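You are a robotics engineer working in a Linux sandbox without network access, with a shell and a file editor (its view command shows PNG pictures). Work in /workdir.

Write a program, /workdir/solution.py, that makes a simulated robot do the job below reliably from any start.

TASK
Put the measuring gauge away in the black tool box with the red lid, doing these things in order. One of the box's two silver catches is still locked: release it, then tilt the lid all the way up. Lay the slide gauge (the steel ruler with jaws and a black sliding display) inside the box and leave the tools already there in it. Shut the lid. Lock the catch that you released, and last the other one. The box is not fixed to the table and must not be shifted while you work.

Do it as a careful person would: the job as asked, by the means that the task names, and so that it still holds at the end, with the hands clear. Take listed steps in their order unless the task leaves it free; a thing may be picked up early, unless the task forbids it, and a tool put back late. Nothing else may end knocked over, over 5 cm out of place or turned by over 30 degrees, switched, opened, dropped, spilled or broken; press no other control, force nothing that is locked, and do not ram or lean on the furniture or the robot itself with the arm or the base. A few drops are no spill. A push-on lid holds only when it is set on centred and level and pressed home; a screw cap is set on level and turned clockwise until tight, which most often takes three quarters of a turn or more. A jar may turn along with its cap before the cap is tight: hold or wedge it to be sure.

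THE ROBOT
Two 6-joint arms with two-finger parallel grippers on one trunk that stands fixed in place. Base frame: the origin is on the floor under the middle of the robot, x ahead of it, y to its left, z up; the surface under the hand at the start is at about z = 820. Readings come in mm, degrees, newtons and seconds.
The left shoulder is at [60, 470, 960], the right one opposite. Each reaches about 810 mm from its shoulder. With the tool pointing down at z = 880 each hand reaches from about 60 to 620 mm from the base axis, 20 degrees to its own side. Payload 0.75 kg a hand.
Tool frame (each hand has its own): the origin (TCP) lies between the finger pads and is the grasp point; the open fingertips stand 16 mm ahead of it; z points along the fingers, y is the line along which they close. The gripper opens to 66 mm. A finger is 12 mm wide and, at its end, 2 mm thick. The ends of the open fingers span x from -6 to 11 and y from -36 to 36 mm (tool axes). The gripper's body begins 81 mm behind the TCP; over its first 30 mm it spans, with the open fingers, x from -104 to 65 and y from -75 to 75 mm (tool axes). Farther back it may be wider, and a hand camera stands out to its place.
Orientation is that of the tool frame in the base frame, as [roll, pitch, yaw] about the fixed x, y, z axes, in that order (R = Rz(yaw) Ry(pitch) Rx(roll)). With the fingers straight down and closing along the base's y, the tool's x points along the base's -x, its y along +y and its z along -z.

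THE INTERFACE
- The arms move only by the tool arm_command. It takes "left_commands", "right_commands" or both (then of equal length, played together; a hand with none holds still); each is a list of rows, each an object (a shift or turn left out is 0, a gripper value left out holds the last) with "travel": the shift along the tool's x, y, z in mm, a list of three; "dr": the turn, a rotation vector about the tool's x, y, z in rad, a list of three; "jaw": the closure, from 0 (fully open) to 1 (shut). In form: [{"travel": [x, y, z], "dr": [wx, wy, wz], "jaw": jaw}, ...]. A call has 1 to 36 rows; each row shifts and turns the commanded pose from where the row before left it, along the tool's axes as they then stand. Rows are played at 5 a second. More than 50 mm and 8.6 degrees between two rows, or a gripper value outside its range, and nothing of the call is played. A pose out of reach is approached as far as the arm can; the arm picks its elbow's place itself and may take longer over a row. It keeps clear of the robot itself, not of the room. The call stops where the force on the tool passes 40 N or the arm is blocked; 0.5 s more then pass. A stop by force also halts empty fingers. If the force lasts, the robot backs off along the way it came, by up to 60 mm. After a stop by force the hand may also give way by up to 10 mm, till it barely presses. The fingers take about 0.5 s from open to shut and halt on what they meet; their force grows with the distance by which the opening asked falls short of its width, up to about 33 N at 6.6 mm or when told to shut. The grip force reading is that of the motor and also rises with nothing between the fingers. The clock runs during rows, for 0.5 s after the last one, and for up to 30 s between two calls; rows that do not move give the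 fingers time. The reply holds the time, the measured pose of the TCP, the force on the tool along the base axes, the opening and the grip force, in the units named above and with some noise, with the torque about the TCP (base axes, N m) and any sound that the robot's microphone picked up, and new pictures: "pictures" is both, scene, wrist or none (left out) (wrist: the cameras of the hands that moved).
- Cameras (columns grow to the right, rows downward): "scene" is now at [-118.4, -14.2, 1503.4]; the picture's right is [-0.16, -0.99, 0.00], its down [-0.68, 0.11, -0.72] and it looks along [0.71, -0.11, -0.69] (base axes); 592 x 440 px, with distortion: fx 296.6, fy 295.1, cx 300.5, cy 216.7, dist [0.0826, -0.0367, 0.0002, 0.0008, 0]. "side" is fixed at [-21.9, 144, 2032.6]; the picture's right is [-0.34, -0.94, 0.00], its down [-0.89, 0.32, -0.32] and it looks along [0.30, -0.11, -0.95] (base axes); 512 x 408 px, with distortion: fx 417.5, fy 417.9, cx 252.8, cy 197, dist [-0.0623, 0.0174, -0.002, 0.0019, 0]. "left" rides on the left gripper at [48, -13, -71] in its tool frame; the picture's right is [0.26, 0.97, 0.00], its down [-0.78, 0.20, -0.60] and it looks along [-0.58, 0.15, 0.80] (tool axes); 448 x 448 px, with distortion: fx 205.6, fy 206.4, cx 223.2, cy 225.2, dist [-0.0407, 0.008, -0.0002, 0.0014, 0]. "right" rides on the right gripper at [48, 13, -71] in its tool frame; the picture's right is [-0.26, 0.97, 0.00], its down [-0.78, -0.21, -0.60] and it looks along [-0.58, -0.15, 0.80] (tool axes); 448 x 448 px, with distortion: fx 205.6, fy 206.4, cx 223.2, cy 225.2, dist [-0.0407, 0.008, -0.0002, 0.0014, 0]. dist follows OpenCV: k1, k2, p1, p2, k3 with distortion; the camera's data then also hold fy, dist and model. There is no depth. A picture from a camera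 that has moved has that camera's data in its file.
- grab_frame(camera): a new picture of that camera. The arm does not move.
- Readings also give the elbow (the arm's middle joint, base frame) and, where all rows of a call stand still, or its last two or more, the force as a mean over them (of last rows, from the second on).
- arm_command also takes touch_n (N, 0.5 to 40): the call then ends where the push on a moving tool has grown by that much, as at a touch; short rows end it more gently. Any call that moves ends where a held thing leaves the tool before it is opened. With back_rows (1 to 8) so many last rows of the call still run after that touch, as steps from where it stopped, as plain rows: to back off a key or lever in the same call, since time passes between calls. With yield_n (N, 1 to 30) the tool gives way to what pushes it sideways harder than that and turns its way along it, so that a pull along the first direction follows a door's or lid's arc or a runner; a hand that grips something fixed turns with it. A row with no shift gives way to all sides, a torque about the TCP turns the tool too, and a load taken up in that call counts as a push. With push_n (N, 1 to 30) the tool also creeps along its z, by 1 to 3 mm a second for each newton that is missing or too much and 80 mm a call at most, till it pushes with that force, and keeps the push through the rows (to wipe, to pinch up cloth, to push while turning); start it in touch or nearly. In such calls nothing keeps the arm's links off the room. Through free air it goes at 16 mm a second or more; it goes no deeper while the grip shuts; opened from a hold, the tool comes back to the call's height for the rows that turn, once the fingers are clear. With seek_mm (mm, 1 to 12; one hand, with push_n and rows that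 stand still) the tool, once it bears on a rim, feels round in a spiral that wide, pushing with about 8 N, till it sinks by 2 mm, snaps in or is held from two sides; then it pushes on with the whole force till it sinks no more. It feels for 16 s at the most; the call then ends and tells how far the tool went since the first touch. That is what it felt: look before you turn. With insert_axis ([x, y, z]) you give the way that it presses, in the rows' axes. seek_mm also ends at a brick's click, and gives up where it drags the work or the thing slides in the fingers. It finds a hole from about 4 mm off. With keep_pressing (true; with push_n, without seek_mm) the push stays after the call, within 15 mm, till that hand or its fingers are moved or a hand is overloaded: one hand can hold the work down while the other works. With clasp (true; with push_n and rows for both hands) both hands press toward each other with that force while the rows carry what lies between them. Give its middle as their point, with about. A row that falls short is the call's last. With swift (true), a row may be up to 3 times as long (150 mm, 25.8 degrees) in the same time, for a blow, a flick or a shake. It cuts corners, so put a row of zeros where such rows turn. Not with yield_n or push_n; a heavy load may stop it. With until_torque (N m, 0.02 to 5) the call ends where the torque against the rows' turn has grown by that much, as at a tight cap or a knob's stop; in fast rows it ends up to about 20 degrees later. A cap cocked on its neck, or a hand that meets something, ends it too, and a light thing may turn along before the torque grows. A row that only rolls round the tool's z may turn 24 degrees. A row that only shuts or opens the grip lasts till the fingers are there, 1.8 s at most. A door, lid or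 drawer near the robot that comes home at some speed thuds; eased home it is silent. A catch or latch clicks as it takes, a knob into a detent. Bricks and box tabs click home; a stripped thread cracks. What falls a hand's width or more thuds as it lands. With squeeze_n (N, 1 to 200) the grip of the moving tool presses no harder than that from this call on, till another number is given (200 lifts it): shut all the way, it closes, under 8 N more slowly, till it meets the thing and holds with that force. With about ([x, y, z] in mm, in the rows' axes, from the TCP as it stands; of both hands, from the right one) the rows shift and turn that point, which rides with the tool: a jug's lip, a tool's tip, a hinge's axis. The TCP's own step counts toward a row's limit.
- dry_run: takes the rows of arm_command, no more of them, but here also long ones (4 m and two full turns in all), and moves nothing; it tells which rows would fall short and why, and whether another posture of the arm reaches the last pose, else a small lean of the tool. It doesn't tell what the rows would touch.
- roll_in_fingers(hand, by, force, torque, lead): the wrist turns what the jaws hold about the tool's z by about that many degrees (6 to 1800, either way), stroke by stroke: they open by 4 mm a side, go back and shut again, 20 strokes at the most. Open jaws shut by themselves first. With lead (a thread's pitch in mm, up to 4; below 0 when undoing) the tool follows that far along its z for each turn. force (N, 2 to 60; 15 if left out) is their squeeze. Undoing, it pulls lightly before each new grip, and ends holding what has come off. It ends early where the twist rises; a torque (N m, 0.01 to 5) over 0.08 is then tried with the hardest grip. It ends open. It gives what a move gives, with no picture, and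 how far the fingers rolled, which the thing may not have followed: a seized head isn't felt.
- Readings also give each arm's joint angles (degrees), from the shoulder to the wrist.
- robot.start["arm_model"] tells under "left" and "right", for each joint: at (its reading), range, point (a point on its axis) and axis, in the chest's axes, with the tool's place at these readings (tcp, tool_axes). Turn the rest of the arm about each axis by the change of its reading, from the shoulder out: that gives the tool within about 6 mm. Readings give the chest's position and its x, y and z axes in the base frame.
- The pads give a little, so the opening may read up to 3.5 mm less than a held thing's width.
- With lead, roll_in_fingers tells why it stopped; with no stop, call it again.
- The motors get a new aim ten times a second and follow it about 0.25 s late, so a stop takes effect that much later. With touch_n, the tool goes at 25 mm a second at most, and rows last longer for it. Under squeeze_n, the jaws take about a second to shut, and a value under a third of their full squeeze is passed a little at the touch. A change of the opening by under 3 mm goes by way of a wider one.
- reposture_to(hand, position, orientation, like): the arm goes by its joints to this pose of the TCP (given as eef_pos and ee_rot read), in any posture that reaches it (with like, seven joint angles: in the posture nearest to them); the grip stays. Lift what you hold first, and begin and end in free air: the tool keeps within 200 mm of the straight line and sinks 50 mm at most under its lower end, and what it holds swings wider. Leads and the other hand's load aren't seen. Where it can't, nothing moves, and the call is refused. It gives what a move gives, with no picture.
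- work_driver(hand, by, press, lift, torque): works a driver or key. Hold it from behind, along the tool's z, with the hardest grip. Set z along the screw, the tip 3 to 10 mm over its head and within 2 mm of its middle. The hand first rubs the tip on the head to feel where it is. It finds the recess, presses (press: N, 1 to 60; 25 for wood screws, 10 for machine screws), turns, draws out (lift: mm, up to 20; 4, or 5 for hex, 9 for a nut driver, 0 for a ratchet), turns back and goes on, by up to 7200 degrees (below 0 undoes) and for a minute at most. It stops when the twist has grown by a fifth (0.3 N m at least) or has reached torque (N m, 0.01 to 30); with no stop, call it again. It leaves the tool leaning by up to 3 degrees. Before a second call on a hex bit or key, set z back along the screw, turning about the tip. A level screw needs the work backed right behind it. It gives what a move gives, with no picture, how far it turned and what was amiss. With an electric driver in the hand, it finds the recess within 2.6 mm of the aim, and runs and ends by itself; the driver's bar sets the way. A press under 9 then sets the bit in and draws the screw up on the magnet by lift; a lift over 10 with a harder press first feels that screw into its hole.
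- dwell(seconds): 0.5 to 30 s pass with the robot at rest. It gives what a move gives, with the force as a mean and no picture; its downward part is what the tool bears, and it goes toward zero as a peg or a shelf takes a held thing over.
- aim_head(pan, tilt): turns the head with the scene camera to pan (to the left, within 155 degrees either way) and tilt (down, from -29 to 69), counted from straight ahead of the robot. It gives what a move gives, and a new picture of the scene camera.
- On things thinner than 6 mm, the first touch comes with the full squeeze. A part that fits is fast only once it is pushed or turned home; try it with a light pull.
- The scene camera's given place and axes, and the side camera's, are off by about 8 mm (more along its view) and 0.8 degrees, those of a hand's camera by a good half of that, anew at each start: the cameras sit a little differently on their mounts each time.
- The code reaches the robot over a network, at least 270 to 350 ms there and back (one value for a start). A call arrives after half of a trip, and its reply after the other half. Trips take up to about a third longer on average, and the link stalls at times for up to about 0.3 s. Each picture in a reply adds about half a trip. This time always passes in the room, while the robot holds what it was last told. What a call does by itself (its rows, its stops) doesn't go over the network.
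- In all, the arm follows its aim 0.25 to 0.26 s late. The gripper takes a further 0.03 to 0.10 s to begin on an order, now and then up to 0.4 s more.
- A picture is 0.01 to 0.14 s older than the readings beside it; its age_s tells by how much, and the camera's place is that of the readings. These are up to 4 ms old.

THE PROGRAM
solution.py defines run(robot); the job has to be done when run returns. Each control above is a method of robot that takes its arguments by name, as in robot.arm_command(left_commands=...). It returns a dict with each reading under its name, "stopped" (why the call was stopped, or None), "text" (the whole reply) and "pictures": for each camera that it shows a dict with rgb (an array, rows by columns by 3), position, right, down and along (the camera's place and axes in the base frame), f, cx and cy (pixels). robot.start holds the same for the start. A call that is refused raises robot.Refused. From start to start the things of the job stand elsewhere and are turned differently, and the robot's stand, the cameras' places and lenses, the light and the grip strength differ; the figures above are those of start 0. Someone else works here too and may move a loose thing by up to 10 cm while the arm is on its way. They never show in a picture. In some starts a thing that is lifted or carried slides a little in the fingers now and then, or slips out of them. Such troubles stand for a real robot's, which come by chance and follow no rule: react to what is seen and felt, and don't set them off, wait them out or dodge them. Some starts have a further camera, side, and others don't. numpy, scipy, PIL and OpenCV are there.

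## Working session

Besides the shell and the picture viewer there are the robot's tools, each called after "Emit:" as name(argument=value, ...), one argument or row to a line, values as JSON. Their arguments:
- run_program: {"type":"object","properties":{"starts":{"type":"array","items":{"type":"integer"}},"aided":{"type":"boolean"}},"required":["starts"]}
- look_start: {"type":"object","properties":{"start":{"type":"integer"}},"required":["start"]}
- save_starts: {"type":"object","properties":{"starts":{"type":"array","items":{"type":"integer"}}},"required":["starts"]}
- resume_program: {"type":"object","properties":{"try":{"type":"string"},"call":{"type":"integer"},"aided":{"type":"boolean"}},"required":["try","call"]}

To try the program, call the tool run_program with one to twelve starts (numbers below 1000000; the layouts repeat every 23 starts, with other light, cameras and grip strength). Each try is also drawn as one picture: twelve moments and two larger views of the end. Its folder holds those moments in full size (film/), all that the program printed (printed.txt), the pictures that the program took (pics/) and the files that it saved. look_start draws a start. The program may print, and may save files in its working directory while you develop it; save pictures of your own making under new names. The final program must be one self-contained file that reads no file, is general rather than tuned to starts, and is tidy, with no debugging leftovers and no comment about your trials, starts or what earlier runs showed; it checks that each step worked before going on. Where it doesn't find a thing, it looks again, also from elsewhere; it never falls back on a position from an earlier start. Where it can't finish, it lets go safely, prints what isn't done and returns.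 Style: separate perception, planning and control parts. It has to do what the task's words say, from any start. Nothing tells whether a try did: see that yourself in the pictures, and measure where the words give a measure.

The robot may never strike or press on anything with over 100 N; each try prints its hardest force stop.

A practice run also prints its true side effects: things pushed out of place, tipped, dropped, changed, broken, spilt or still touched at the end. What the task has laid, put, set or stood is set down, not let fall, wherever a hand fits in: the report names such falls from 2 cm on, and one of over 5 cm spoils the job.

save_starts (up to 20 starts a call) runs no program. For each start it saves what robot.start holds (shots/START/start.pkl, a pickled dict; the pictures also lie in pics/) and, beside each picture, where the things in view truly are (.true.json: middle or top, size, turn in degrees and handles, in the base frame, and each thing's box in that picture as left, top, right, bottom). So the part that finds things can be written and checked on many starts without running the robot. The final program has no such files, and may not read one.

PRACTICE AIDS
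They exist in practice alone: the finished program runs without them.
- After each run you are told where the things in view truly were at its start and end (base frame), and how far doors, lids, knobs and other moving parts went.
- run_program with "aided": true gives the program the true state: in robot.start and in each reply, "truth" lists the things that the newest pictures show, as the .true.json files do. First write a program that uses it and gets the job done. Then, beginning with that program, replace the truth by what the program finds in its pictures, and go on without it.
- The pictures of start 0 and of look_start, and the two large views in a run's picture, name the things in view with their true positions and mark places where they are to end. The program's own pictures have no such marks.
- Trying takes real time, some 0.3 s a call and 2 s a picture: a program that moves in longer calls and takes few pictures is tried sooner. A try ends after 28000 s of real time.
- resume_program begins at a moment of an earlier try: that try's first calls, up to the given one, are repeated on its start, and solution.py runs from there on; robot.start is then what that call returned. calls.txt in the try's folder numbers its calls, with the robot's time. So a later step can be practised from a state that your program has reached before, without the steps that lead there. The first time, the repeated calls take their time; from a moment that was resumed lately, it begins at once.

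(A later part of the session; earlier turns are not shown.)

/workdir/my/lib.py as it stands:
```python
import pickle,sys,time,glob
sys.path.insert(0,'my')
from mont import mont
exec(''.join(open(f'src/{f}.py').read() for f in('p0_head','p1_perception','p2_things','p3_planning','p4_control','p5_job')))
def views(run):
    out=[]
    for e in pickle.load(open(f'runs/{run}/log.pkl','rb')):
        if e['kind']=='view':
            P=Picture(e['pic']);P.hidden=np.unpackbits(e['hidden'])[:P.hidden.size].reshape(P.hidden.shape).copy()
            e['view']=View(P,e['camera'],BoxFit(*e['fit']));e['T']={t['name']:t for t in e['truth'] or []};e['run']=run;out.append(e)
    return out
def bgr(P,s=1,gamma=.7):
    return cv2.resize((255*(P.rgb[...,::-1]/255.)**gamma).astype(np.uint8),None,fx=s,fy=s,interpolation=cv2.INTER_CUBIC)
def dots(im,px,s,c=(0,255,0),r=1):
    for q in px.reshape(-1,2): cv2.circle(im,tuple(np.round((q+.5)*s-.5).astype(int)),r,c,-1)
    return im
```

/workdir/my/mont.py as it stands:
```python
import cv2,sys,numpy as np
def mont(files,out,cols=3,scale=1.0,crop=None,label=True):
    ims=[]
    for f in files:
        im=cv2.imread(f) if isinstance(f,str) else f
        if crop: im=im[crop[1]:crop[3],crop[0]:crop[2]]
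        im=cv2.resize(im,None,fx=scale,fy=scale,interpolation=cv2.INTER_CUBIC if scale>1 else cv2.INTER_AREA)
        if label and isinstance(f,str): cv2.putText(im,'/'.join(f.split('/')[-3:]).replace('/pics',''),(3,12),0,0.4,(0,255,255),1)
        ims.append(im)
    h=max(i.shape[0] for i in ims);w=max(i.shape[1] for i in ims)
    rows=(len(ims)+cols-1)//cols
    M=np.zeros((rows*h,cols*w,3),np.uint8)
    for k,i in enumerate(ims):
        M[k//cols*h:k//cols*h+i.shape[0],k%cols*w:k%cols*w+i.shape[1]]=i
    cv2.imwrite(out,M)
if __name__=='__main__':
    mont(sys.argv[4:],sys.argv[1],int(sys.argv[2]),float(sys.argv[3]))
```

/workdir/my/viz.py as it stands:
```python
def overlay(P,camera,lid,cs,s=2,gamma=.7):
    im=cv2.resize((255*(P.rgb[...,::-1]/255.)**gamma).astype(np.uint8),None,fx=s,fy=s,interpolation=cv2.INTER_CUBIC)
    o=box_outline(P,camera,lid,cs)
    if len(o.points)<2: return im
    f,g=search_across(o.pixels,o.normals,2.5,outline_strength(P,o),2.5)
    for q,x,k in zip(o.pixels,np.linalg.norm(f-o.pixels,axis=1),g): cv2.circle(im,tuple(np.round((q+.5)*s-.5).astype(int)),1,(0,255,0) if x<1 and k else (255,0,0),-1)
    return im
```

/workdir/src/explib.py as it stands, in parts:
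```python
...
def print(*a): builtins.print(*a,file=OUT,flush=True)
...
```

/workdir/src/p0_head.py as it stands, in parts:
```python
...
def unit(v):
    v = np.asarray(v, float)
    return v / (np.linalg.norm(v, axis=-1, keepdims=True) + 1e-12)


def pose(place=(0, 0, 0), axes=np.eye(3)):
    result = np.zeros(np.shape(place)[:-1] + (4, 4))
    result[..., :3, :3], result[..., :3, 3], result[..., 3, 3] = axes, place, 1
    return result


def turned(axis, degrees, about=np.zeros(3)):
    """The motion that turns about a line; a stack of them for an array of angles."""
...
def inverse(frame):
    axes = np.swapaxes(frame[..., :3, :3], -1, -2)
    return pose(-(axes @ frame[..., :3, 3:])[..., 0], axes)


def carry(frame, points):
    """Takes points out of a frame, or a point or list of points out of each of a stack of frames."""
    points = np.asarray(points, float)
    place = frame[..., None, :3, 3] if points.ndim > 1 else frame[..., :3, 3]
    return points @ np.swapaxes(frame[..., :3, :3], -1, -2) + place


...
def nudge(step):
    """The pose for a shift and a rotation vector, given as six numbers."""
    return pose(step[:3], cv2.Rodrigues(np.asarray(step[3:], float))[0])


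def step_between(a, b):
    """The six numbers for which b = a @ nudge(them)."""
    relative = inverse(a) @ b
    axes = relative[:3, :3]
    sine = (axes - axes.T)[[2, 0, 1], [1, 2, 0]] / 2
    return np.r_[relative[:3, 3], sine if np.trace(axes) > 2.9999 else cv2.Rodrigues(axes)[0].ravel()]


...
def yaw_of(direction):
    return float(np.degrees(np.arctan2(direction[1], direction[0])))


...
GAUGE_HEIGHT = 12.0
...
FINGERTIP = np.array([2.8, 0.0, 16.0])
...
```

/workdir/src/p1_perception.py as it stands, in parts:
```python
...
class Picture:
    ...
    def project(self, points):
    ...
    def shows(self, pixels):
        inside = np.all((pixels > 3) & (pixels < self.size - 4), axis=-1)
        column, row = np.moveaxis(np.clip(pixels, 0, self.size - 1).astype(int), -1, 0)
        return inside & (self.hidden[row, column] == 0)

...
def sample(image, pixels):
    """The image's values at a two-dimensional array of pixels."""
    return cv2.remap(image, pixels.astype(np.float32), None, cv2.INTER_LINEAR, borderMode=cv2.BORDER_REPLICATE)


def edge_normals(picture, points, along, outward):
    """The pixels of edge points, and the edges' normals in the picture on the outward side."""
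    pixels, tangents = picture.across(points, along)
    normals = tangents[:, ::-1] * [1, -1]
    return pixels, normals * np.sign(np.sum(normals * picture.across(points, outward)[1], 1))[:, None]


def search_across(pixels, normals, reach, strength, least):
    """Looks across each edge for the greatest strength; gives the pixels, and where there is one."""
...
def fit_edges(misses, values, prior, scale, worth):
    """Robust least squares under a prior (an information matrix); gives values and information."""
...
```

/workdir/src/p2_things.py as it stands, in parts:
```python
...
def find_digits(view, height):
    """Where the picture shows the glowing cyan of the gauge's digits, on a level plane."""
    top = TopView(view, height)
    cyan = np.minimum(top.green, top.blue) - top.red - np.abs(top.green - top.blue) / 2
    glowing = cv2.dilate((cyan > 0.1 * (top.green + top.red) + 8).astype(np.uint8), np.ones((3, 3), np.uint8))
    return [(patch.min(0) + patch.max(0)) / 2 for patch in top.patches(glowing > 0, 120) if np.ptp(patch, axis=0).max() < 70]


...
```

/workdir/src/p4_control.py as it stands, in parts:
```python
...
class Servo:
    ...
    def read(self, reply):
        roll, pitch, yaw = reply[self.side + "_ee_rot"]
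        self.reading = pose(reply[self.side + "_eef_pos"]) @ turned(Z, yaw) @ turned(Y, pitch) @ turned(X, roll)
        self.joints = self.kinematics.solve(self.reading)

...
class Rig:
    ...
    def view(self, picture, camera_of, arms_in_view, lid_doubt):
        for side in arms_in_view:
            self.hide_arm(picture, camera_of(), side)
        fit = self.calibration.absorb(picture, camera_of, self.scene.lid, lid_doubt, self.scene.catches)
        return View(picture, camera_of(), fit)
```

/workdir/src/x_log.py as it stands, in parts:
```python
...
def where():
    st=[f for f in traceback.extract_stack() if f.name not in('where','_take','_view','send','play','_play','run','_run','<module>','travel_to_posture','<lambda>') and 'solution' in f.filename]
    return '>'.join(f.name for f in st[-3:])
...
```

View /workdir/my/a.png

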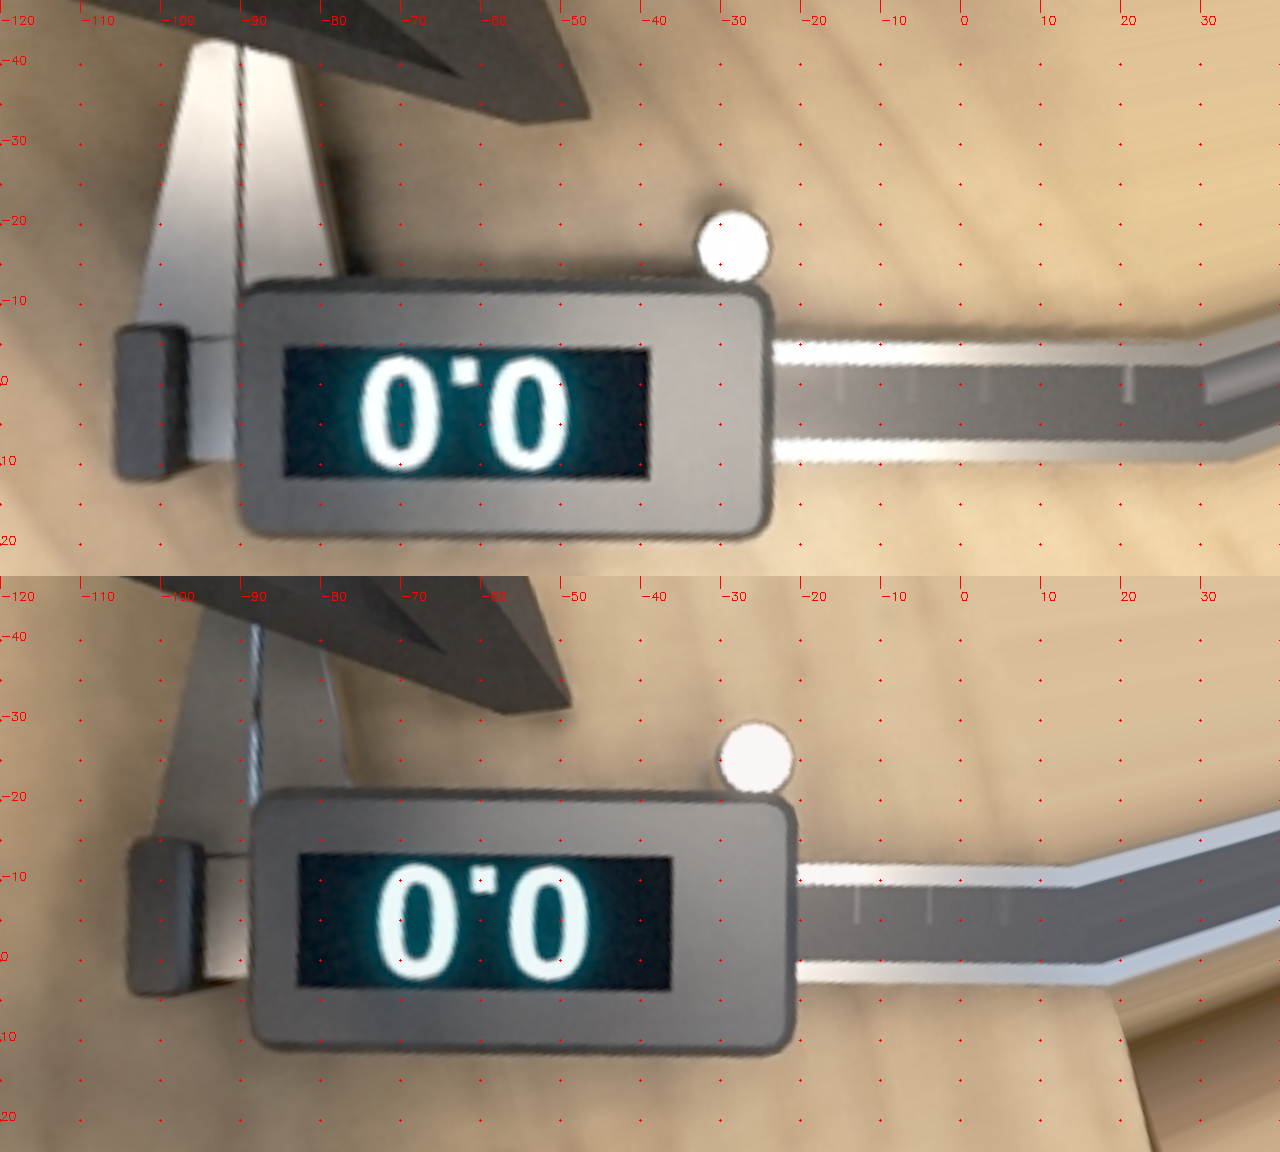

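```bash
cd /workdir && cp -r src old/src_v2 && cat > my/gnew.py <<'E'
DIGITS = np.array([-65.7, 0.0, GAUGE_HEIGHT])
M = dict(dx=22.8, dy=8.15, h0=-94.0, h1=-28.0, hy=16.0, r=2.0, low=5.5, bz=8.0, by=8.0, sy=4.9)


def gauge_edges(eye, M=M):
    """Points on the gauge's edges as they show from a point, and the directions along and outward at each."""
    def rect(x0, x1, y, z):
        corners = [(x0, -y, z), (x1, -y, z), (x1, y, z), (x0, y, z)]
        return list(zip(corners, np.roll(corners, -1, 0)))
    groups = [(rect(DIGITS[0] - M['dx'], DIGITS[0] + M['dx'], M['dy'], 12), 2.5, 0),
              (rect(M['h0'] + M['r'], M['h1'] - M['r'], M['hy'] - M['r'], 12 - M['r']), 3.5, M['r']),
              (rect(-24, 98, M['by'], M['bz'])[::2], 6, 0), (rect(-24, 98, M['sy'], M['bz'])[::2], 6, 0),
              ([((-107, -12, M['bz']), (-100.5, -46, M['bz'])), ((-87.5, -46, M['bz']), (-82, -20, M['bz']))], 5, 0)]
    parts = []
    for k, (lines, step, radius) in enumerate(groups):
        for start, end in lines:
            count = int(np.linalg.norm(np.subtract(end, start)) / step)
            points = np.linspace(start, end, count + 2)[1:-1]
            along = np.tile(unit(np.subtract(end, start)), (count, 1))
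            outward = np.cross(along, Z)
            if radius:
                points[np.sum((eye - points) * outward, 1) > radius, 2] = M['low']
                points += radius * unit(np.cross(along, eye - points))
            parts.append((points, along, outward, np.full(count, k)))
    return map(np.concatenate, zip(*parts))


def coarse(view, digits):
    picture, eye = view.picture, view.camera[:3, 3]
    points, _, outward, _ = gauge_edges(1e3 * Z + DIGITS)
    points, outward = points[::2], outward[::2]
    pixel_size = np.linalg.norm(digits - eye) / picture.focal[0]
    yaw, pitch, near = 0, 0, 0
    for yaws, pitches, nears, gap in ((np.arange(0, 360, 2), [0], (-10, -5, 0, 5, 10), 3), (np.arange(-3, 3.1), [0], np.arange(-6, 6.1, 1.5), 1.2)):
        a, b, c = np.transpose(list(itertools.product(yaws, pitches, nears))) + np.c_[[yaw, pitch, near]]
        trials = pose(digits + c[:, None] * unit(eye - digits)) @ turned(Z, a) @ turned(Y, b) @ pose(-DIGITS)
        gap = np.clip(1.5 * pixel_size, gap, 5)
        pixels = [picture.project(carry(inverse(view.camera) @ trials, points + k * gap * outward)) for k in (-1, 1, 3)]
        inside, outside, beyond = (np.log(sample(picture.colour, p) + 15) for p in pixels)
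        contrast = np.linalg.norm(inside - outside, axis=-1) - 0.5 * np.linalg.norm(outside - beyond, axis=-1)
        seen = np.all([picture.shows(p) for p in pixels], 0)
        scores = np.sum(np.tanh(contrast / 0.4).clip(0) * seen, 1) / (seen.sum(1) + 0.25 * len(points)) - (c / 60) ** 2
        k = scores.argmax()
        yaw, pitch, near = a[k], b[k], c[k]
    return trials[k], scores[k]


def fine(view, gauge, M=M, dbg=None):
    picture = view.picture
    shade = np.log(picture.colour + 15)
    centre = inverse(view.camera) @ gauge @ pose(DIGITS)
    points, along, outward, grp = gauge_edges(carry(inverse(gauge), view.camera[:3, 3]), M)
    points = points - DIGITS

    def strength(pixels, normals):
        return np.linalg.norm(sample(picture.colour, pixels + normals) - sample(picture.colour, pixels - normals), axis=-1)

    values, prior = np.zeros(6), np.diag(np.array([6, 6, 6, 0.05, 0.05, 0.05]) ** -2)
    scale = picture.focal[0] / np.linalg.norm(centre[:3, 3])
    for reach in (2.5, 1.8, 1.3, 1.0):
        frame = centre @ nudge(values)
        pixels, normals = edge_normals(picture, carry(frame, points), along @ frame[:3, :3].T, outward @ frame[:3, :3].T)
        reach = max(reach * scale, 2)
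        found, good = search_across(pixels, normals, reach, strength, 5)
        seen = picture.shows(pixels)
        good &= seen

        def misses(trial):
            return np.sum((picture.project(carry(centre @ nudge(trial), points)) - found) * normals, 1)[good]

        values, info = fit_edges(misses, values, prior, reach / 4, 0.5)
    if dbg is not None: dbg.update(found=found, good=good, normals=normals, miss=misses(values), grp=grp, sd=np.sqrt(np.diag(np.linalg.inv(info))), px=picture.project(carry(centre @ nudge(values), points)), seen=seen, points=points+DIGITS, outward=outward, scale=scale)
    return view.camera @ centre @ nudge(values) @ pose(-DIGITS), np.sum(np.abs(misses(values)) < 0.8) / (seen.sum() + 20)
E
cat > my/g3.py <<'E'
exec(open('my/lib.py').read());exec(open('my/gnew.py').read())
ims=[];R={}
for run in ('011_start0','011_start5','011_start2'):
    for e in views(run):
        if e['n']<58 or e['side']=='left': continue
        v=e['view'];held=e['side'] and e['opening']<40
        h=carry(e['tool'],FINGERTIP)[2]+10 if held else 12
        D=find_digits(v,h)
        if not D: print(run,e['n'],'none');continue
        t=time.time();G0,s=max((coarse(v,d) for d in D[:4]),key=lambda f:f[1]);d={};G,sh=fine(v,G0,dbg=d)
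        print(run,e['n'],e['side'],'held' if held else '','%.2f %.2f'%(s,sh),carry(G,DIGITS).round(1),'%.1f'%yaw_of(G[:3,0]),'tilt',np.degrees(G[2,:2]).round(1),'d',(step_between(G0@pose(DIGITS),G@pose(DIGITS))*[1,1,1,57,57,57]).round(1),'tip',carry(inverse(G)@e['tool'],FINGERTIP).round(1) if held else '','%.2f'%(time.time()-t))
        if e['side']:
            im=bgr(v.picture,1.5,.6);ok=np.zeros(len(d['px']),bool);ok[d['good']]=np.abs(d['miss'])<.8
            dots(im,d['px'][ok],1.5);dots(im,d['px'][~ok&d['seen']],1.5,(0,0,255))
            c=(v.picture.project(carry(inverse(v.camera)@G,[-55,0,10]))*1.5).astype(int).clip(190,672-190)
            ims.append(im[c[1]-190:c[1]+190,c[0]-135:c[0]+135])
            for g,o,m in zip(d['grp'][d['good']],d['outward'][d['good']],d['miss']/d['scale']):R.setdefault((int(g),tuple(o.round().astype(int).tolist())),[]).append(m)
for k in sorted(R):print(k,len(R[k]),'%.2f'%np.median(R[k]))
mont(ims,'my/a.png',7)
E
OMP_NUM_THREADS=1 python3 my/g3.py
```

```text
011_start0 58 None  0.56 0.52 [ -16.9 -321.9   13.3] -145.0 tilt [-0.2 -0.7] d [-0.3 -0.6  0.2 -0.7  0.2 -0. ] tip  0.08
011_start0 61 right  0.64 0.59 [ -21.1 -322.3   14.8] -143.5 tilt [-0.8  0.5] d [ 0.  -0.8  1.3  0.5  0.8  0.5] tip  0.08
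011_start0 63 right  0.62 0.47 [ -20.2 -322.3   12. ] -143.9 tilt [-0.2  2.1] d [-0.5 -0.6  0.9  2.1  0.2  0.1] tip  0.08
011_start0 65 right  0.64 0.57 [ -20.8 -321.7   15. ] -143.6 tilt [-1.1 -0.3] d [-1.   1.  -2.3 -0.3  1.   0.4] tip  0.08
011_start0 69 right held 0.61 0.58 [ -25.  -319.4   25.8] -141.9 tilt [-0.2 -0.6] d [ 0.3 -1.   0.5 -0.6  0.2  1.1] tip [-56.4  -0.1  -0.4] 0.08
011_start0 72 right held 0.59 0.57 [ -6.9 -71.1 176.2] 85.0 tilt [-3.1 -0.4] d [-1.4  0.8 -3.7 -0.4  3.1  0. ] tip [-55.6  -0.4   1.4] 0.09
011_start0 74 right held 0.60 0.57 [ -1.1 -33.7  55.3] 84.6 tilt [-3.1 -1. ] d [ 1.2  0.3  0.2 -1.   3.   0.6] tip [-55.5  -0.4   1.9] 0.07
011_start0 81 right  0.64 0.64 [ -2.3 -27.4   8.3] 83.8 tilt [0.7 0.2] d [ 0.  -0.3 -2.2  0.2 -0.7 -0.2] tip  0.08
011_start5 59 None  0.52 0.48 [ 101.1 -350.5   11.3] 14.5 tilt [0.4 0.5] d [-3.9 -1.4 -1.7  0.5 -0.4 -0.5] tip  0.07
011_start5 63 right  0.61 0.67 [  98.5 -347.1   17.3] 13.5 tilt [-1.3 -0.6] d [ 0.4 -0.1  4.3 -0.6  1.3 -0.5] tip  0.08
011_start5 65 right  0.67 0.62 [  98.3 -347.1   16.4] 13.5 tilt [-0.9 -0.2] d [ 0.8 -0.3  1.  -0.2  0.9  0.5] tip  0.09
011_start5 67 right  0.62 0.66 [  98.2 -347.5   16.5] 13.5 tilt [-0.2 -0.3] d [ 1.1 -0.7  2.6 -0.3  0.2  0.5] tip  0.08
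011_start5 71 right held 0.62 0.59 [  96.9 -341.4   27.9] 11.6 tilt [-0.4 -0.8] d [ 0.9 -0.4  1.3 -0.8  0.4  0.6] tip [-59.7   0.   -2.1] 0.09
011_start5 75 right held 0.57 0.54 [ -2.7 -67.5 170.7] 83.4 tilt [-4.4 -0.4] d [ 0.3  0.3  1.6 -0.5  4.4  0.4] tip [-58.8  -0.2   0.5] 0.10
011_start5 77 right held 0.56 0.48 [  1.5 -26.4  56.5] 83.1 tilt [-3.2 -1.5] d [ 0.5 -0.5 -1.5 -1.5  3.1  1.1] tip [-58.9  -0.    0.9] 0.08
011_start5 84 right  0.62 0.62 [ -2.4 -26.    3.9] 83.4 tilt [ 0.6 -0.2] d [-0.6  1.2 -1.6 -0.2 -0.6 -0.6] tip  0.10
011_start2 60 right  0.65 0.51 [-112.5 -468.7   15.2] -120.4 tilt [-0.8 -2. ] d [-0.8  1.5 -2.2 -2.   0.8  0.6] tip  0.09
011_start2 62 right  0.65 0.53 [-112.8 -468.9   15.5] -120.6 tilt [-0.5 -1.6] d [ 0.   0.7 -0.6 -1.6  0.5  0.4] tip  0.10
011_start2 64 right  0.56 0.53 [-115.2 -471.    14.7] -119.2 tilt [-1.5  0.6] d [ 3.7  0.1 -3.8  0.6  1.5 -0.2] tip  0.09
011_start2 66 right  0.59 0.57 [-115.2 -470.6   16.2] -119.5 tilt [-1.9  2.2] d [ 0.8  0.1  0.1  2.2  1.9 -0.5] tip  0.07
011_start2 68 right  0.60 0.50 [-115.6 -471.5   16.2] -119.4 tilt [-1.7  1.3] d [-0.6 -0.1  0.6  1.3  1.6 -0.4] tip  0.08
011_start2 72 right held 0.42 0.36 [-120.8 -475.5   26.6] -114.3 tilt [-0.6 -0.7] d [-0.6 -0.  -0.6 -0.6  0.6 -0.3] tip [-49.5   1.4   2.8] 0.08
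011_start2 76 right held 0.37 0.37 [   1.1 -117.5  164.4] -86.4 tilt [ 2.7 -0.7] d [ 0.7 -1.6 -0.3 -0.6 -2.7  1.6] tip [-86.3  -0.7   1. ] 0.08
011_start2 78 right held 0.45 0.34 [  6.1 -61.8  55.5] 95.7 tilt [-1.5  0. ] d [ 0.   0.1 -0.3  0.   1.5 -0.2] tip [-47.4   1.1   2.1] 0.08
011_start2 85 right  0.61 0.62 [  5.1 -40.4  13.1] 93.9 tilt [ 0.1 -0.4] d [-0.1 -0.2 -0.1 -0.4 -0.1 -0.1] tip  0.08
(0, (-1, 0, 0)) 114 0.55
(0, (0, -1, 0)) 290 0.02
(0, (0, 1, 0)) 317 0.05
(0, (1, 0, 0)) 138 0.01
(1, (-1, 0, 0)) 139 -0.05
(1, (0, -1, 0)) 249 -0.01
(1, (0, 1, 0)) 308 -0.06
(1, (1, 0, 0)) 151 -0.00
(2, (0, -1, 0)) 264 0.20
(2, (0, 1, 0)) 274 0.15
(3, (0, -1, 0)) 244 -0.21
(3, (0, 1, 0)) 275 0.00
(4, (-1, 0, 0)) 64 0.04
(4, (1, 0, 0)) 37 0.28
```

View /workdir/my/a.png

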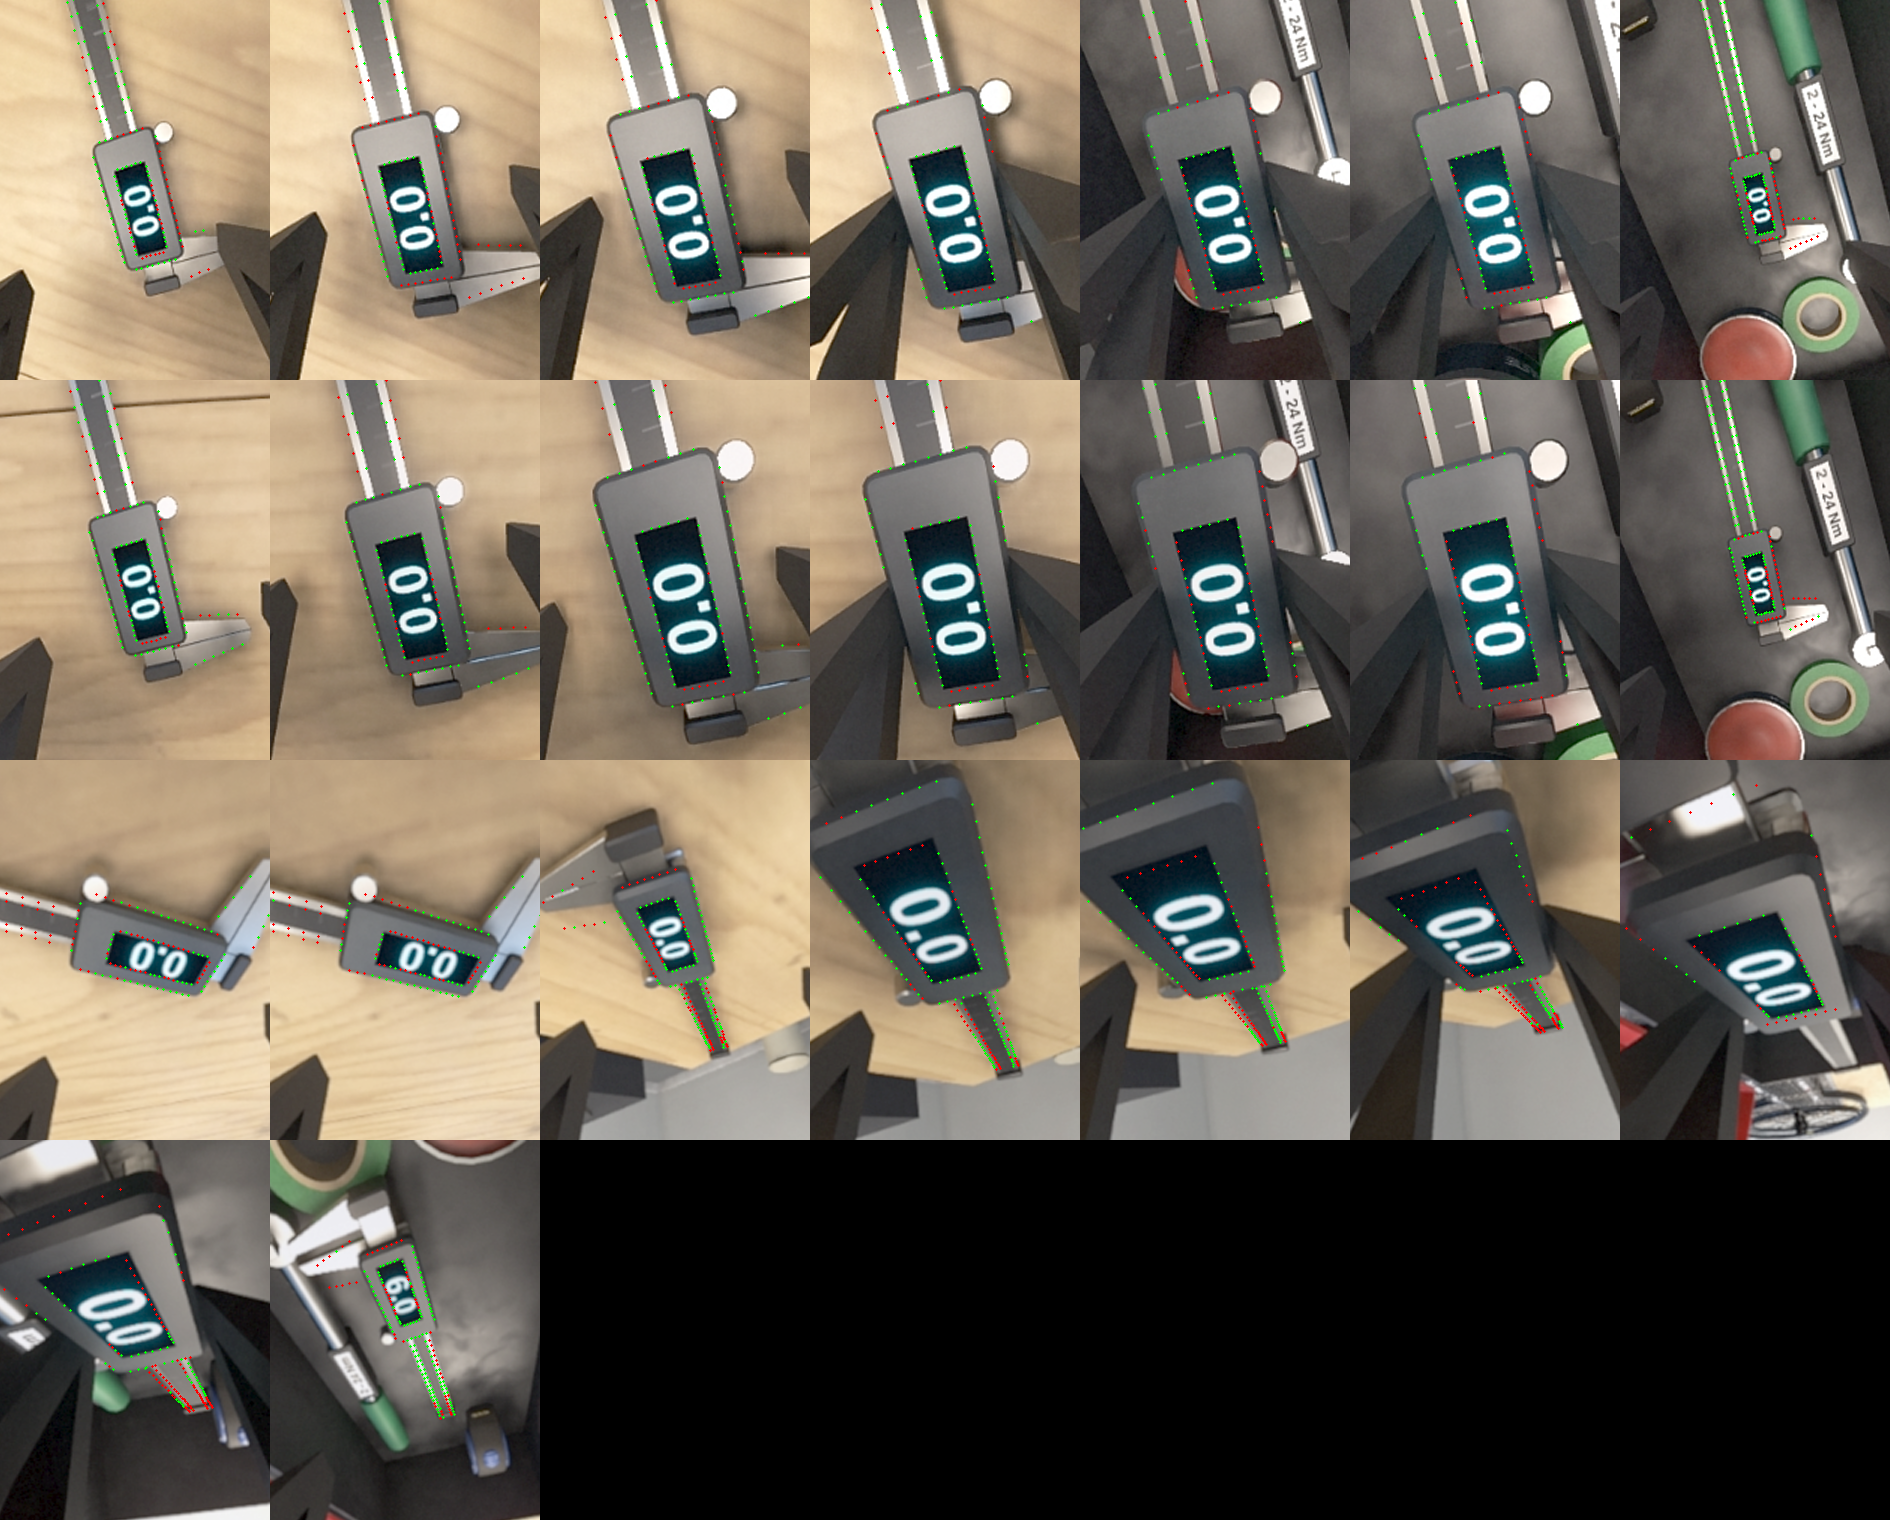

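```bash
cd /workdir && cat > my/gnew.py <<'E'
DIGITS = np.array([-64.0, 0.0, GAUGE_HEIGHT])
M = dict(dx=23.0, dy=8.1, bz=8.0, by=7.9, sy=4.8)

def rectangle(x0, x1, y, z):
    corners = [(x0, -y, z), (x1, -y, z), (x1, y, z), (x0, y, z)]
    return list(zip(corners, corners[1:] + corners[:1]))

def spread_over(lines, step):
    points = [np.linspace(start, end, int(np.linalg.norm(np.subtract(end, start)) / step) + 2)[1:-1] for start, end in lines]
    along = unit(np.vstack([np.gradient(line, axis=0) for line in points]))
    return np.vstack(points), along, np.cross(along, Z)

def edges(M):
    groups = [(rectangle(DIGITS[0] - M['dx'], DIGITS[0] + M['dx'], M['dy'], 12), 2),
              (rectangle(-24, 98, M['sy'], M['bz'])[::2], 5), (rectangle(-24, 98, M['by'], M['bz'])[::2], 5)]
    parts=[(*spread_over(*g),) for g in groups]
    return [*map(np.concatenate, zip(*parts)),np.concatenate([np.full(len(p[0]),k) for k,p in enumerate(parts)])]

def coarse(view, digits, yaws0=np.arange(0, 360, 2)):
    picture, eye = view.picture, view.camera[:3, 3]
    points, _, outward = spread_over(rectangle(-87, -41, 8, 12) + rectangle(-92, -26, 15.5, 10) + rectangle(-24, 104, 8, 8)[::2]
                                     + [((-108, -10, 8), (-101, -47, 8)), ((-89, -47, 8), (-82, -16, 8))], 6)
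    pixel_size = np.linalg.norm(digits - eye) / picture.focal[0]
    yaw, pitch, near = 0, 0, 0
    for yaws, pitches, nears, gap in ((yaws0, [0], (-10, -5, 0, 5, 10), 3), (np.arange(-3, 3.1), [0], np.arange(-6, 6.1, 1.5), 1.2)):
        a, b, c = np.transpose(list(itertools.product(yaws, pitches, nears))) + np.c_[[yaw, pitch, near]]
        trials = pose(digits + c[:, None] * unit(eye - digits)) @ turned(Z, a) @ turned(Y, b) @ pose(-DIGITS)
        gap = np.clip(1.5 * pixel_size, gap, 5)
        pixels = [picture.project(carry(inverse(view.camera) @ trials, points + k * gap * outward)) for k in (-1, 1, 3)]
        inside, outside, beyond = (np.log(sample(picture.colour, p) + 15) for p in pixels)
        contrast = np.linalg.norm(inside - outside, axis=-1) - 0.5 * np.linalg.norm(outside - beyond, axis=-1)
        seen = np.all([picture.shows(p) for p in pixels], 0)
        scores = np.sum(np.tanh(contrast / 0.4).clip(0) * seen, 1) / (seen.sum(1) + 0.25 * len(points)) - (c / 60) ** 2
        k = scores.argmax()
        yaw, pitch, near = a[k], b[k], c[k]
    return trials[k], scores[k]


def fine(view, gauge, M=M, dbg=None):
    picture = view.picture
    centre = inverse(view.camera) @ gauge @ pose(DIGITS)
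    points, along, outward, grp = edges(M)
    points = points - DIGITS

    def strength(pixels, normals):
        step = sample(picture.colour, pixels + normals) - sample(picture.colour, pixels - normals)
        return np.where((grp < 2)[:, None], step.mean(-1), np.abs(step).mean(-1))

    values, prior = np.zeros(6), np.diag(np.array([6, 6, 6, 0.05, 0.05, 0.05]) ** -2)
    scale = picture.focal[0] / np.linalg.norm(centre[:3, 3])
    for reach in (3.5, 2.5, 1.8, 1.3, 1.0):
        frame = centre @ nudge(values)
        pixels, normals = edge_normals(picture, carry(frame, points), along @ frame[:3, :3].T, outward @ frame[:3, :3].T)
        reach = max(reach * scale, 2)
        found, good = search_across(pixels, normals, reach, strength, 3)
        seen = picture.shows(pixels)
        good &= seen

        def misses(trial):
            return np.sum((picture.project(carry(centre @ nudge(trial), points)) - found) * normals, 1)[good]

        values, info = fit_edges(misses, values, prior, reach / 4, 0.5)
    if dbg is not None: dbg.update(found=found, good=good, normals=normals, miss=misses(values), grp=grp, sd=np.sqrt(np.diag(np.linalg.inv(info))), px=picture.project(carry(centre @ nudge(values), points)), seen=seen, points=points+DIGITS, outward=outward, scale=scale)
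    return view.camera @ centre @ nudge(values) @ pose(-DIGITS), np.sum(np.abs(misses(values)) < 0.8) / (seen.sum() + 20)
E
sed -i 's/max((coarse(v,d) for d in D\[:4\])/max((coarse(v,d,*([np.arange(70,110,2)] if held and e["n"]>72 else [])) for d in D[:4])/; s/else 12$/else (16 if e["n"]>80 else 12)/' my/g3.py
OMP_NUM_THREADS=1 python3 my/g3.py
```

```text
011_start0 58 None  0.55 0.50 [ -14.7 -324.5   14.3] -146.0 tilt [-1.  -0.6] d [-0.2  2.   2.3 -0.6  1.  -0. ] tip  0.08
011_start0 61 right  0.60 0.80 [ -21.4 -322.6    9.6] -143.4 tilt [0.4 0.1] d [ 0.5 -0.8 -3.3  0.1 -0.4  0.6] tip  0.08
011_start0 63 right  0.63 0.77 [ -20.2 -322.1   11.6] -143.8 tilt [0.5 0. ] d [-1.1 -0.3 -1.8  0.  -0.5  0.2] tip  0.08
011_start0 65 right  0.57 0.68 [ -20.2 -321.8   12.4] -143.9 tilt [0.4 0.1] d [ 0.5  0.1  2.3  0.1 -0.4 -0.9] tip  0.10
011_start0 69 right held 0.55 0.70 [ -24.6 -319.4   24.1] -142.3 tilt [1.6 0.4] d [-0.3 -0.5 -2.6  0.4 -1.6  0.7] tip [-54.8  -0.6   1. ] 0.10
011_start0 72 right held 0.54 0.67 [ -7.  -70.9 175.7] 84.5 tilt [-0.6  0.7] d [-0.1  0.1  0.1  0.7  0.6 -0.5] tip [-54.5  -0.7   1.5] 0.10
011_start0 74 right held 0.59 0.67 [ -1.1 -33.5  55.3] 84.0 tilt [-0.4  0.7] d [ 1.5  0.3  0.6  0.7  0.4 -0. ] tip [-54.5  -0.7   1.5] 0.04
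011_start0 81 right  0.70 0.79 [ -1.9 -27.8  14.7] 83.9 tilt [ 0.1 -0. ] d [ 1.2 -0.5 -1.3 -0.  -0.1 -0.1] tip  0.09
011_start5 59 None  0.52 0.47 [ 109.5 -348.9   18.3] 16.5 tilt [-0.6  0.2] d [ 4.6 -2.1  5.3  0.2  0.6  1.5] tip  0.09
011_start5 63 right  0.60 0.81 [  98.8 -346.6   11.9] 13.4 tilt [-0.2 -0.2] d [ 0.5  0.6 -6.1 -0.2  0.2 -0.6] tip  0.09
011_start5 65 right  0.57 0.73 [  97.7 -347.2   15.3] 13.6 tilt [-1.7 -0.3] d [-0.9  0.  -4.4 -0.3  1.7  0.6] tip  0.08
011_start5 67 right  0.56 0.68 [  98.  -347.4   14.4] 13.4 tilt [0.8 0.2] d [ 0.4 -0.6 -1.4  0.2 -0.8  0.4] tip  0.08
011_start5 71 right held 0.55 0.63 [  96.5 -341.4   27.1] 11.6 tilt [-1.9 -0.5] d [-0.2 -0.1 -2.4 -0.6  1.9  0.6] tip [-57.3  -0.1  -1.2] 0.08
011_start5 75 right held 0.52 0.68 [ -2.8 -67.6 170.7] 82.8 tilt [-0.3  0.6] d [ 0.1  0.5  1.   0.6  0.3 -0.2] tip [-57.8  -0.4   0.1] 0.03
011_start5 77 right held 0.56 0.63 [  1.4 -26.5  56.8] 82.5 tilt [0.3 0.9] d [ 0.6 -0.5 -0.2  0.9 -0.3  0.5] tip [-57.8  -0.5   0.2] 0.03
011_start5 84 right  0.69 0.77 [ -2.2 -26.6  12.6] 83.4 tilt [-0.3  0.1] d [ 0.7  1.3 -1.9  0.1  0.3 -0.6] tip  0.07
011_start2 60 right  0.51 0.46 [-109.7 -469.1   11.3] -119.3 tilt [-0.2  1.2] d [-0.2  1.5 -1.6  1.2  0.2 -0.3] tip  0.08
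011_start2 62 right  0.52 0.50 [-110.5 -469.1   11.7] -120.9 tilt [ 0.1 -0.3] d [ 0.2  0.8 -1.1 -0.3 -0.1  0.1] tip  0.08
011_start2 64 right  0.48 0.60 [-113.9 -469.3   16.8] -119.4 tilt [-3.1  0.6] d [ 2.7  0.2 -2.7  0.6  3.1 -0.4] tip  0.08
011_start2 66 right  0.53 0.60 [-114.8 -469.9   16.6] -119.5 tilt [-2.4  1.1] d [-0.1  0.1  0.5  1.1  2.4 -0.5] tip  0.10
011_start2 68 right  0.56 0.54 [-114.9 -470.    16.7] -119.3 tilt [-1.6  0.1] d [-1.  -0.5  0.2  0.1  1.6 -0.3] tip  0.08
011_start2 72 right held 0.39 0.42 [-117.2 -471.7   29.3] -115.3 tilt [-2.1 -0.2] d [-4.2  1.3  1.3 -0.2  2.1 -1.3] tip [-42.5  -0.    0.7] 0.08
011_start2 76 right held 0.43 0.67 [   0.8 -118.6  165.1] 94.6 tilt [-3.6  2. ] d [-4.7  3.3  2.4  2.1  3.6 -3.4] tip [-42.1  -0.3   0.7] 0.03
011_start2 78 right held 0.47 0.64 [  4.9 -65.2  57.8] 94.5 tilt [-3.7  1.7] d [-2.   1.3  1.2  1.8  3.7 -1.5] tip [-42.   -0.3   0.7] 0.03
011_start2 85 right  0.63 0.72 [  4.4 -45.   20.1] 93.6 tilt [-2.3 -0.4] d [-2.2  0.5  1.7 -0.3  2.3 -0.4] tip  0.08
(0, (-1, 0, 0)) 170 0.10
(0, (0, -1, 0)) 498 -0.15
(0, (0, 1, 0)) 520 -0.14
(0, (1, 0, 0)) 184 0.09
(1, (0, -1, 0)) 296 -0.14
(1, (0, 1, 0)) 349 -0.05
(2, (0, -1, 0)) 352 0.16
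(2, (0, 1, 0)) 319 0.11
```

```bash
cd /workdir && cat > my/g4.py <<'E'
exec(open('my/lib.py').read());exec(open('my/gnew.py').read())
from scipy.optimize import least_squares
data=[]
for run in ('011_start0','011_start5','011_start2'):
    for e in views(run):
        if e['n']<60 or e['side']!='right': continue
        v=e['view'];held=e['opening']<40
        D=find_digits(v,carry(e['tool'],FINGERTIP)[2]+10 if held else (16 if e["n"]>80 else 12))
        G0,s=max((coarse(v,d,*([np.arange(70,110,2)] if held and e["n"]>72 else [])) for d in D[:4]),key=lambda f:f[1]);d={};G,sh=fine(v,G0);G,sh=fine(v,G,dbg=d)
        if sh>.55:data.append((v,inverse(v.camera)@G@pose(DIGITS),d))
def pts(d,m):
    p=d['points']-DIGITS;g=d['grp'];p=p.copy()
    p[g==0]*=[22.6/23,m[0]/8.1,1];p[g==1,1]*=m[1]/4.8;p[g==2,1]*=m[2]/7.9;p[g>0,2]=m[3]-12;p[g>0,1]+=m[4];return p
def res(x):
    return np.concatenate([np.sum((v.picture.project(carry(C@nudge(x[5+6*i:11+6*i]),pts(d,x)))-d['found'])*d['normals'],1)[d['good']] for i,(v,C,d) in enumerate(data)])
r=least_squares(res,np.r_[8.1,4.8,7.9,8,0,np.zeros(6*len(data))],loss='cauchy',f_scale=.5,x_scale='jac',max_nfev=30);print(len(data),r.x[:5],np.mean(np.abs(r.fun)<.8))
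for i,(v,C,d) in enumerate(data):
    G=v.camera@C@nudge(r.x[5+6*i:11+6*i]);print(G[:3,3].round(1),np.degrees(G[2,:2]).round(1))
ims=[]
for run,ns in (('011_start2',(54,56,76)),('011_start5',(52,84,57))):
    for e in views(run):
        if e['n'] in ns:
            exec(open('my/viz.py').read());im=overlay(e['view'].picture,e['camera'],e['fit'][2],e['catches'],1.5 if e['side'] else 4,.6)
            ims.append(im if e['side'] else im[420:1092,580:1252])
mont(ims,'my/a.png',3)
E
OMP_NUM_THREADS=1 timeout 500 python3 my/g4.py; grep "lid_seen" runs/011_start*/out.txt
```

```text
19 [8.23753876 5.06565218 7.9036375  4.17859074 0.01769032] 0.9657039711191335
[ -21.5 -322.7   10.6] [-1.1 -0.8]
[ -20.5 -322.2   12.7] [-0.1 -0.8]
[ -20.6 -321.9   13.6] [ 0.3 -1.6]
[ -25.  -319.5   25. ] [ 1.  -0.9]
[ -6.7 -70.6 176.9] [-0.5  0.4]
[ -0.9 -33.1  56.4] [-0.6 -0.7]
[ -1.9 -27.9  15.9] [0.2 0.5]
[  98.9 -346.6   12.6] [-1.2 -0.3]
[  98.1 -347.    14. ] [-0.4 -0.3]
[  98.3 -347.3   14.8] [-0.7 -0. ]
[  96.9 -341.2   26.3] [-1.4 -0.5]
[ -2.7 -67.3 171.2] [-1.3  0.9]
[  1.4 -26.2  57.4] [-0.6  0.5]
[ -2.2 -26.6  13.1] [-0.3  0.9]
[-114.9 -470.2   15.4] [-1.9  0.6]
[-115.3 -470.2   15.8] [-0.9  0.5]
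[   1.1 -118.   164.7] [-2.5  0.7]
[  5.2 -64.7  57.4] [-2.8  1. ]
[  3.8 -51.9  30.1] [-5.5 -0.6]
runs/011_start0/out.txt:33 open_lid>lid_seen_by>look VIEW r fit 0.87 211 lid 20.3 jump [0.1,0.0,-0.0] box [388.9,17.7] -0.4
runs/011_start0/out.txt:50 open_lid>lid_seen_by>look VIEW r fit 0.84 166 lid 105.0 jump [0.3,-0.9,-0.6] box [388.9,18.3] -0.4
runs/011_start2/out.txt:33 open_lid>lid_seen_by>look VIEW r fit 0.83 207 lid 20.1 jump [-0.0,-0.1,0.1] box [506.3,33.2] 0.2
runs/011_start2/out.txt:50 open_lid>lid_seen_by>look VIEW r fit 0.60 162 lid 106.5 jump [2.1,-0.1,-4.0] box [505.8,32.8] 0.2
runs/011_start5/out.txt:33 open_lid>lid_seen_by>look VIEW r fit 0.77 198 lid 20.0 jump [0.0,-0.2,0.0] box [368.5,70.0] 0.1
runs/011_start5/out.txt:51 open_lid>lid_seen_by>look VIEW r fit 0.82 158 lid 105.1 jump [-0.3,-1.2,-1.1] box [369.0,71.0] 0.1
```

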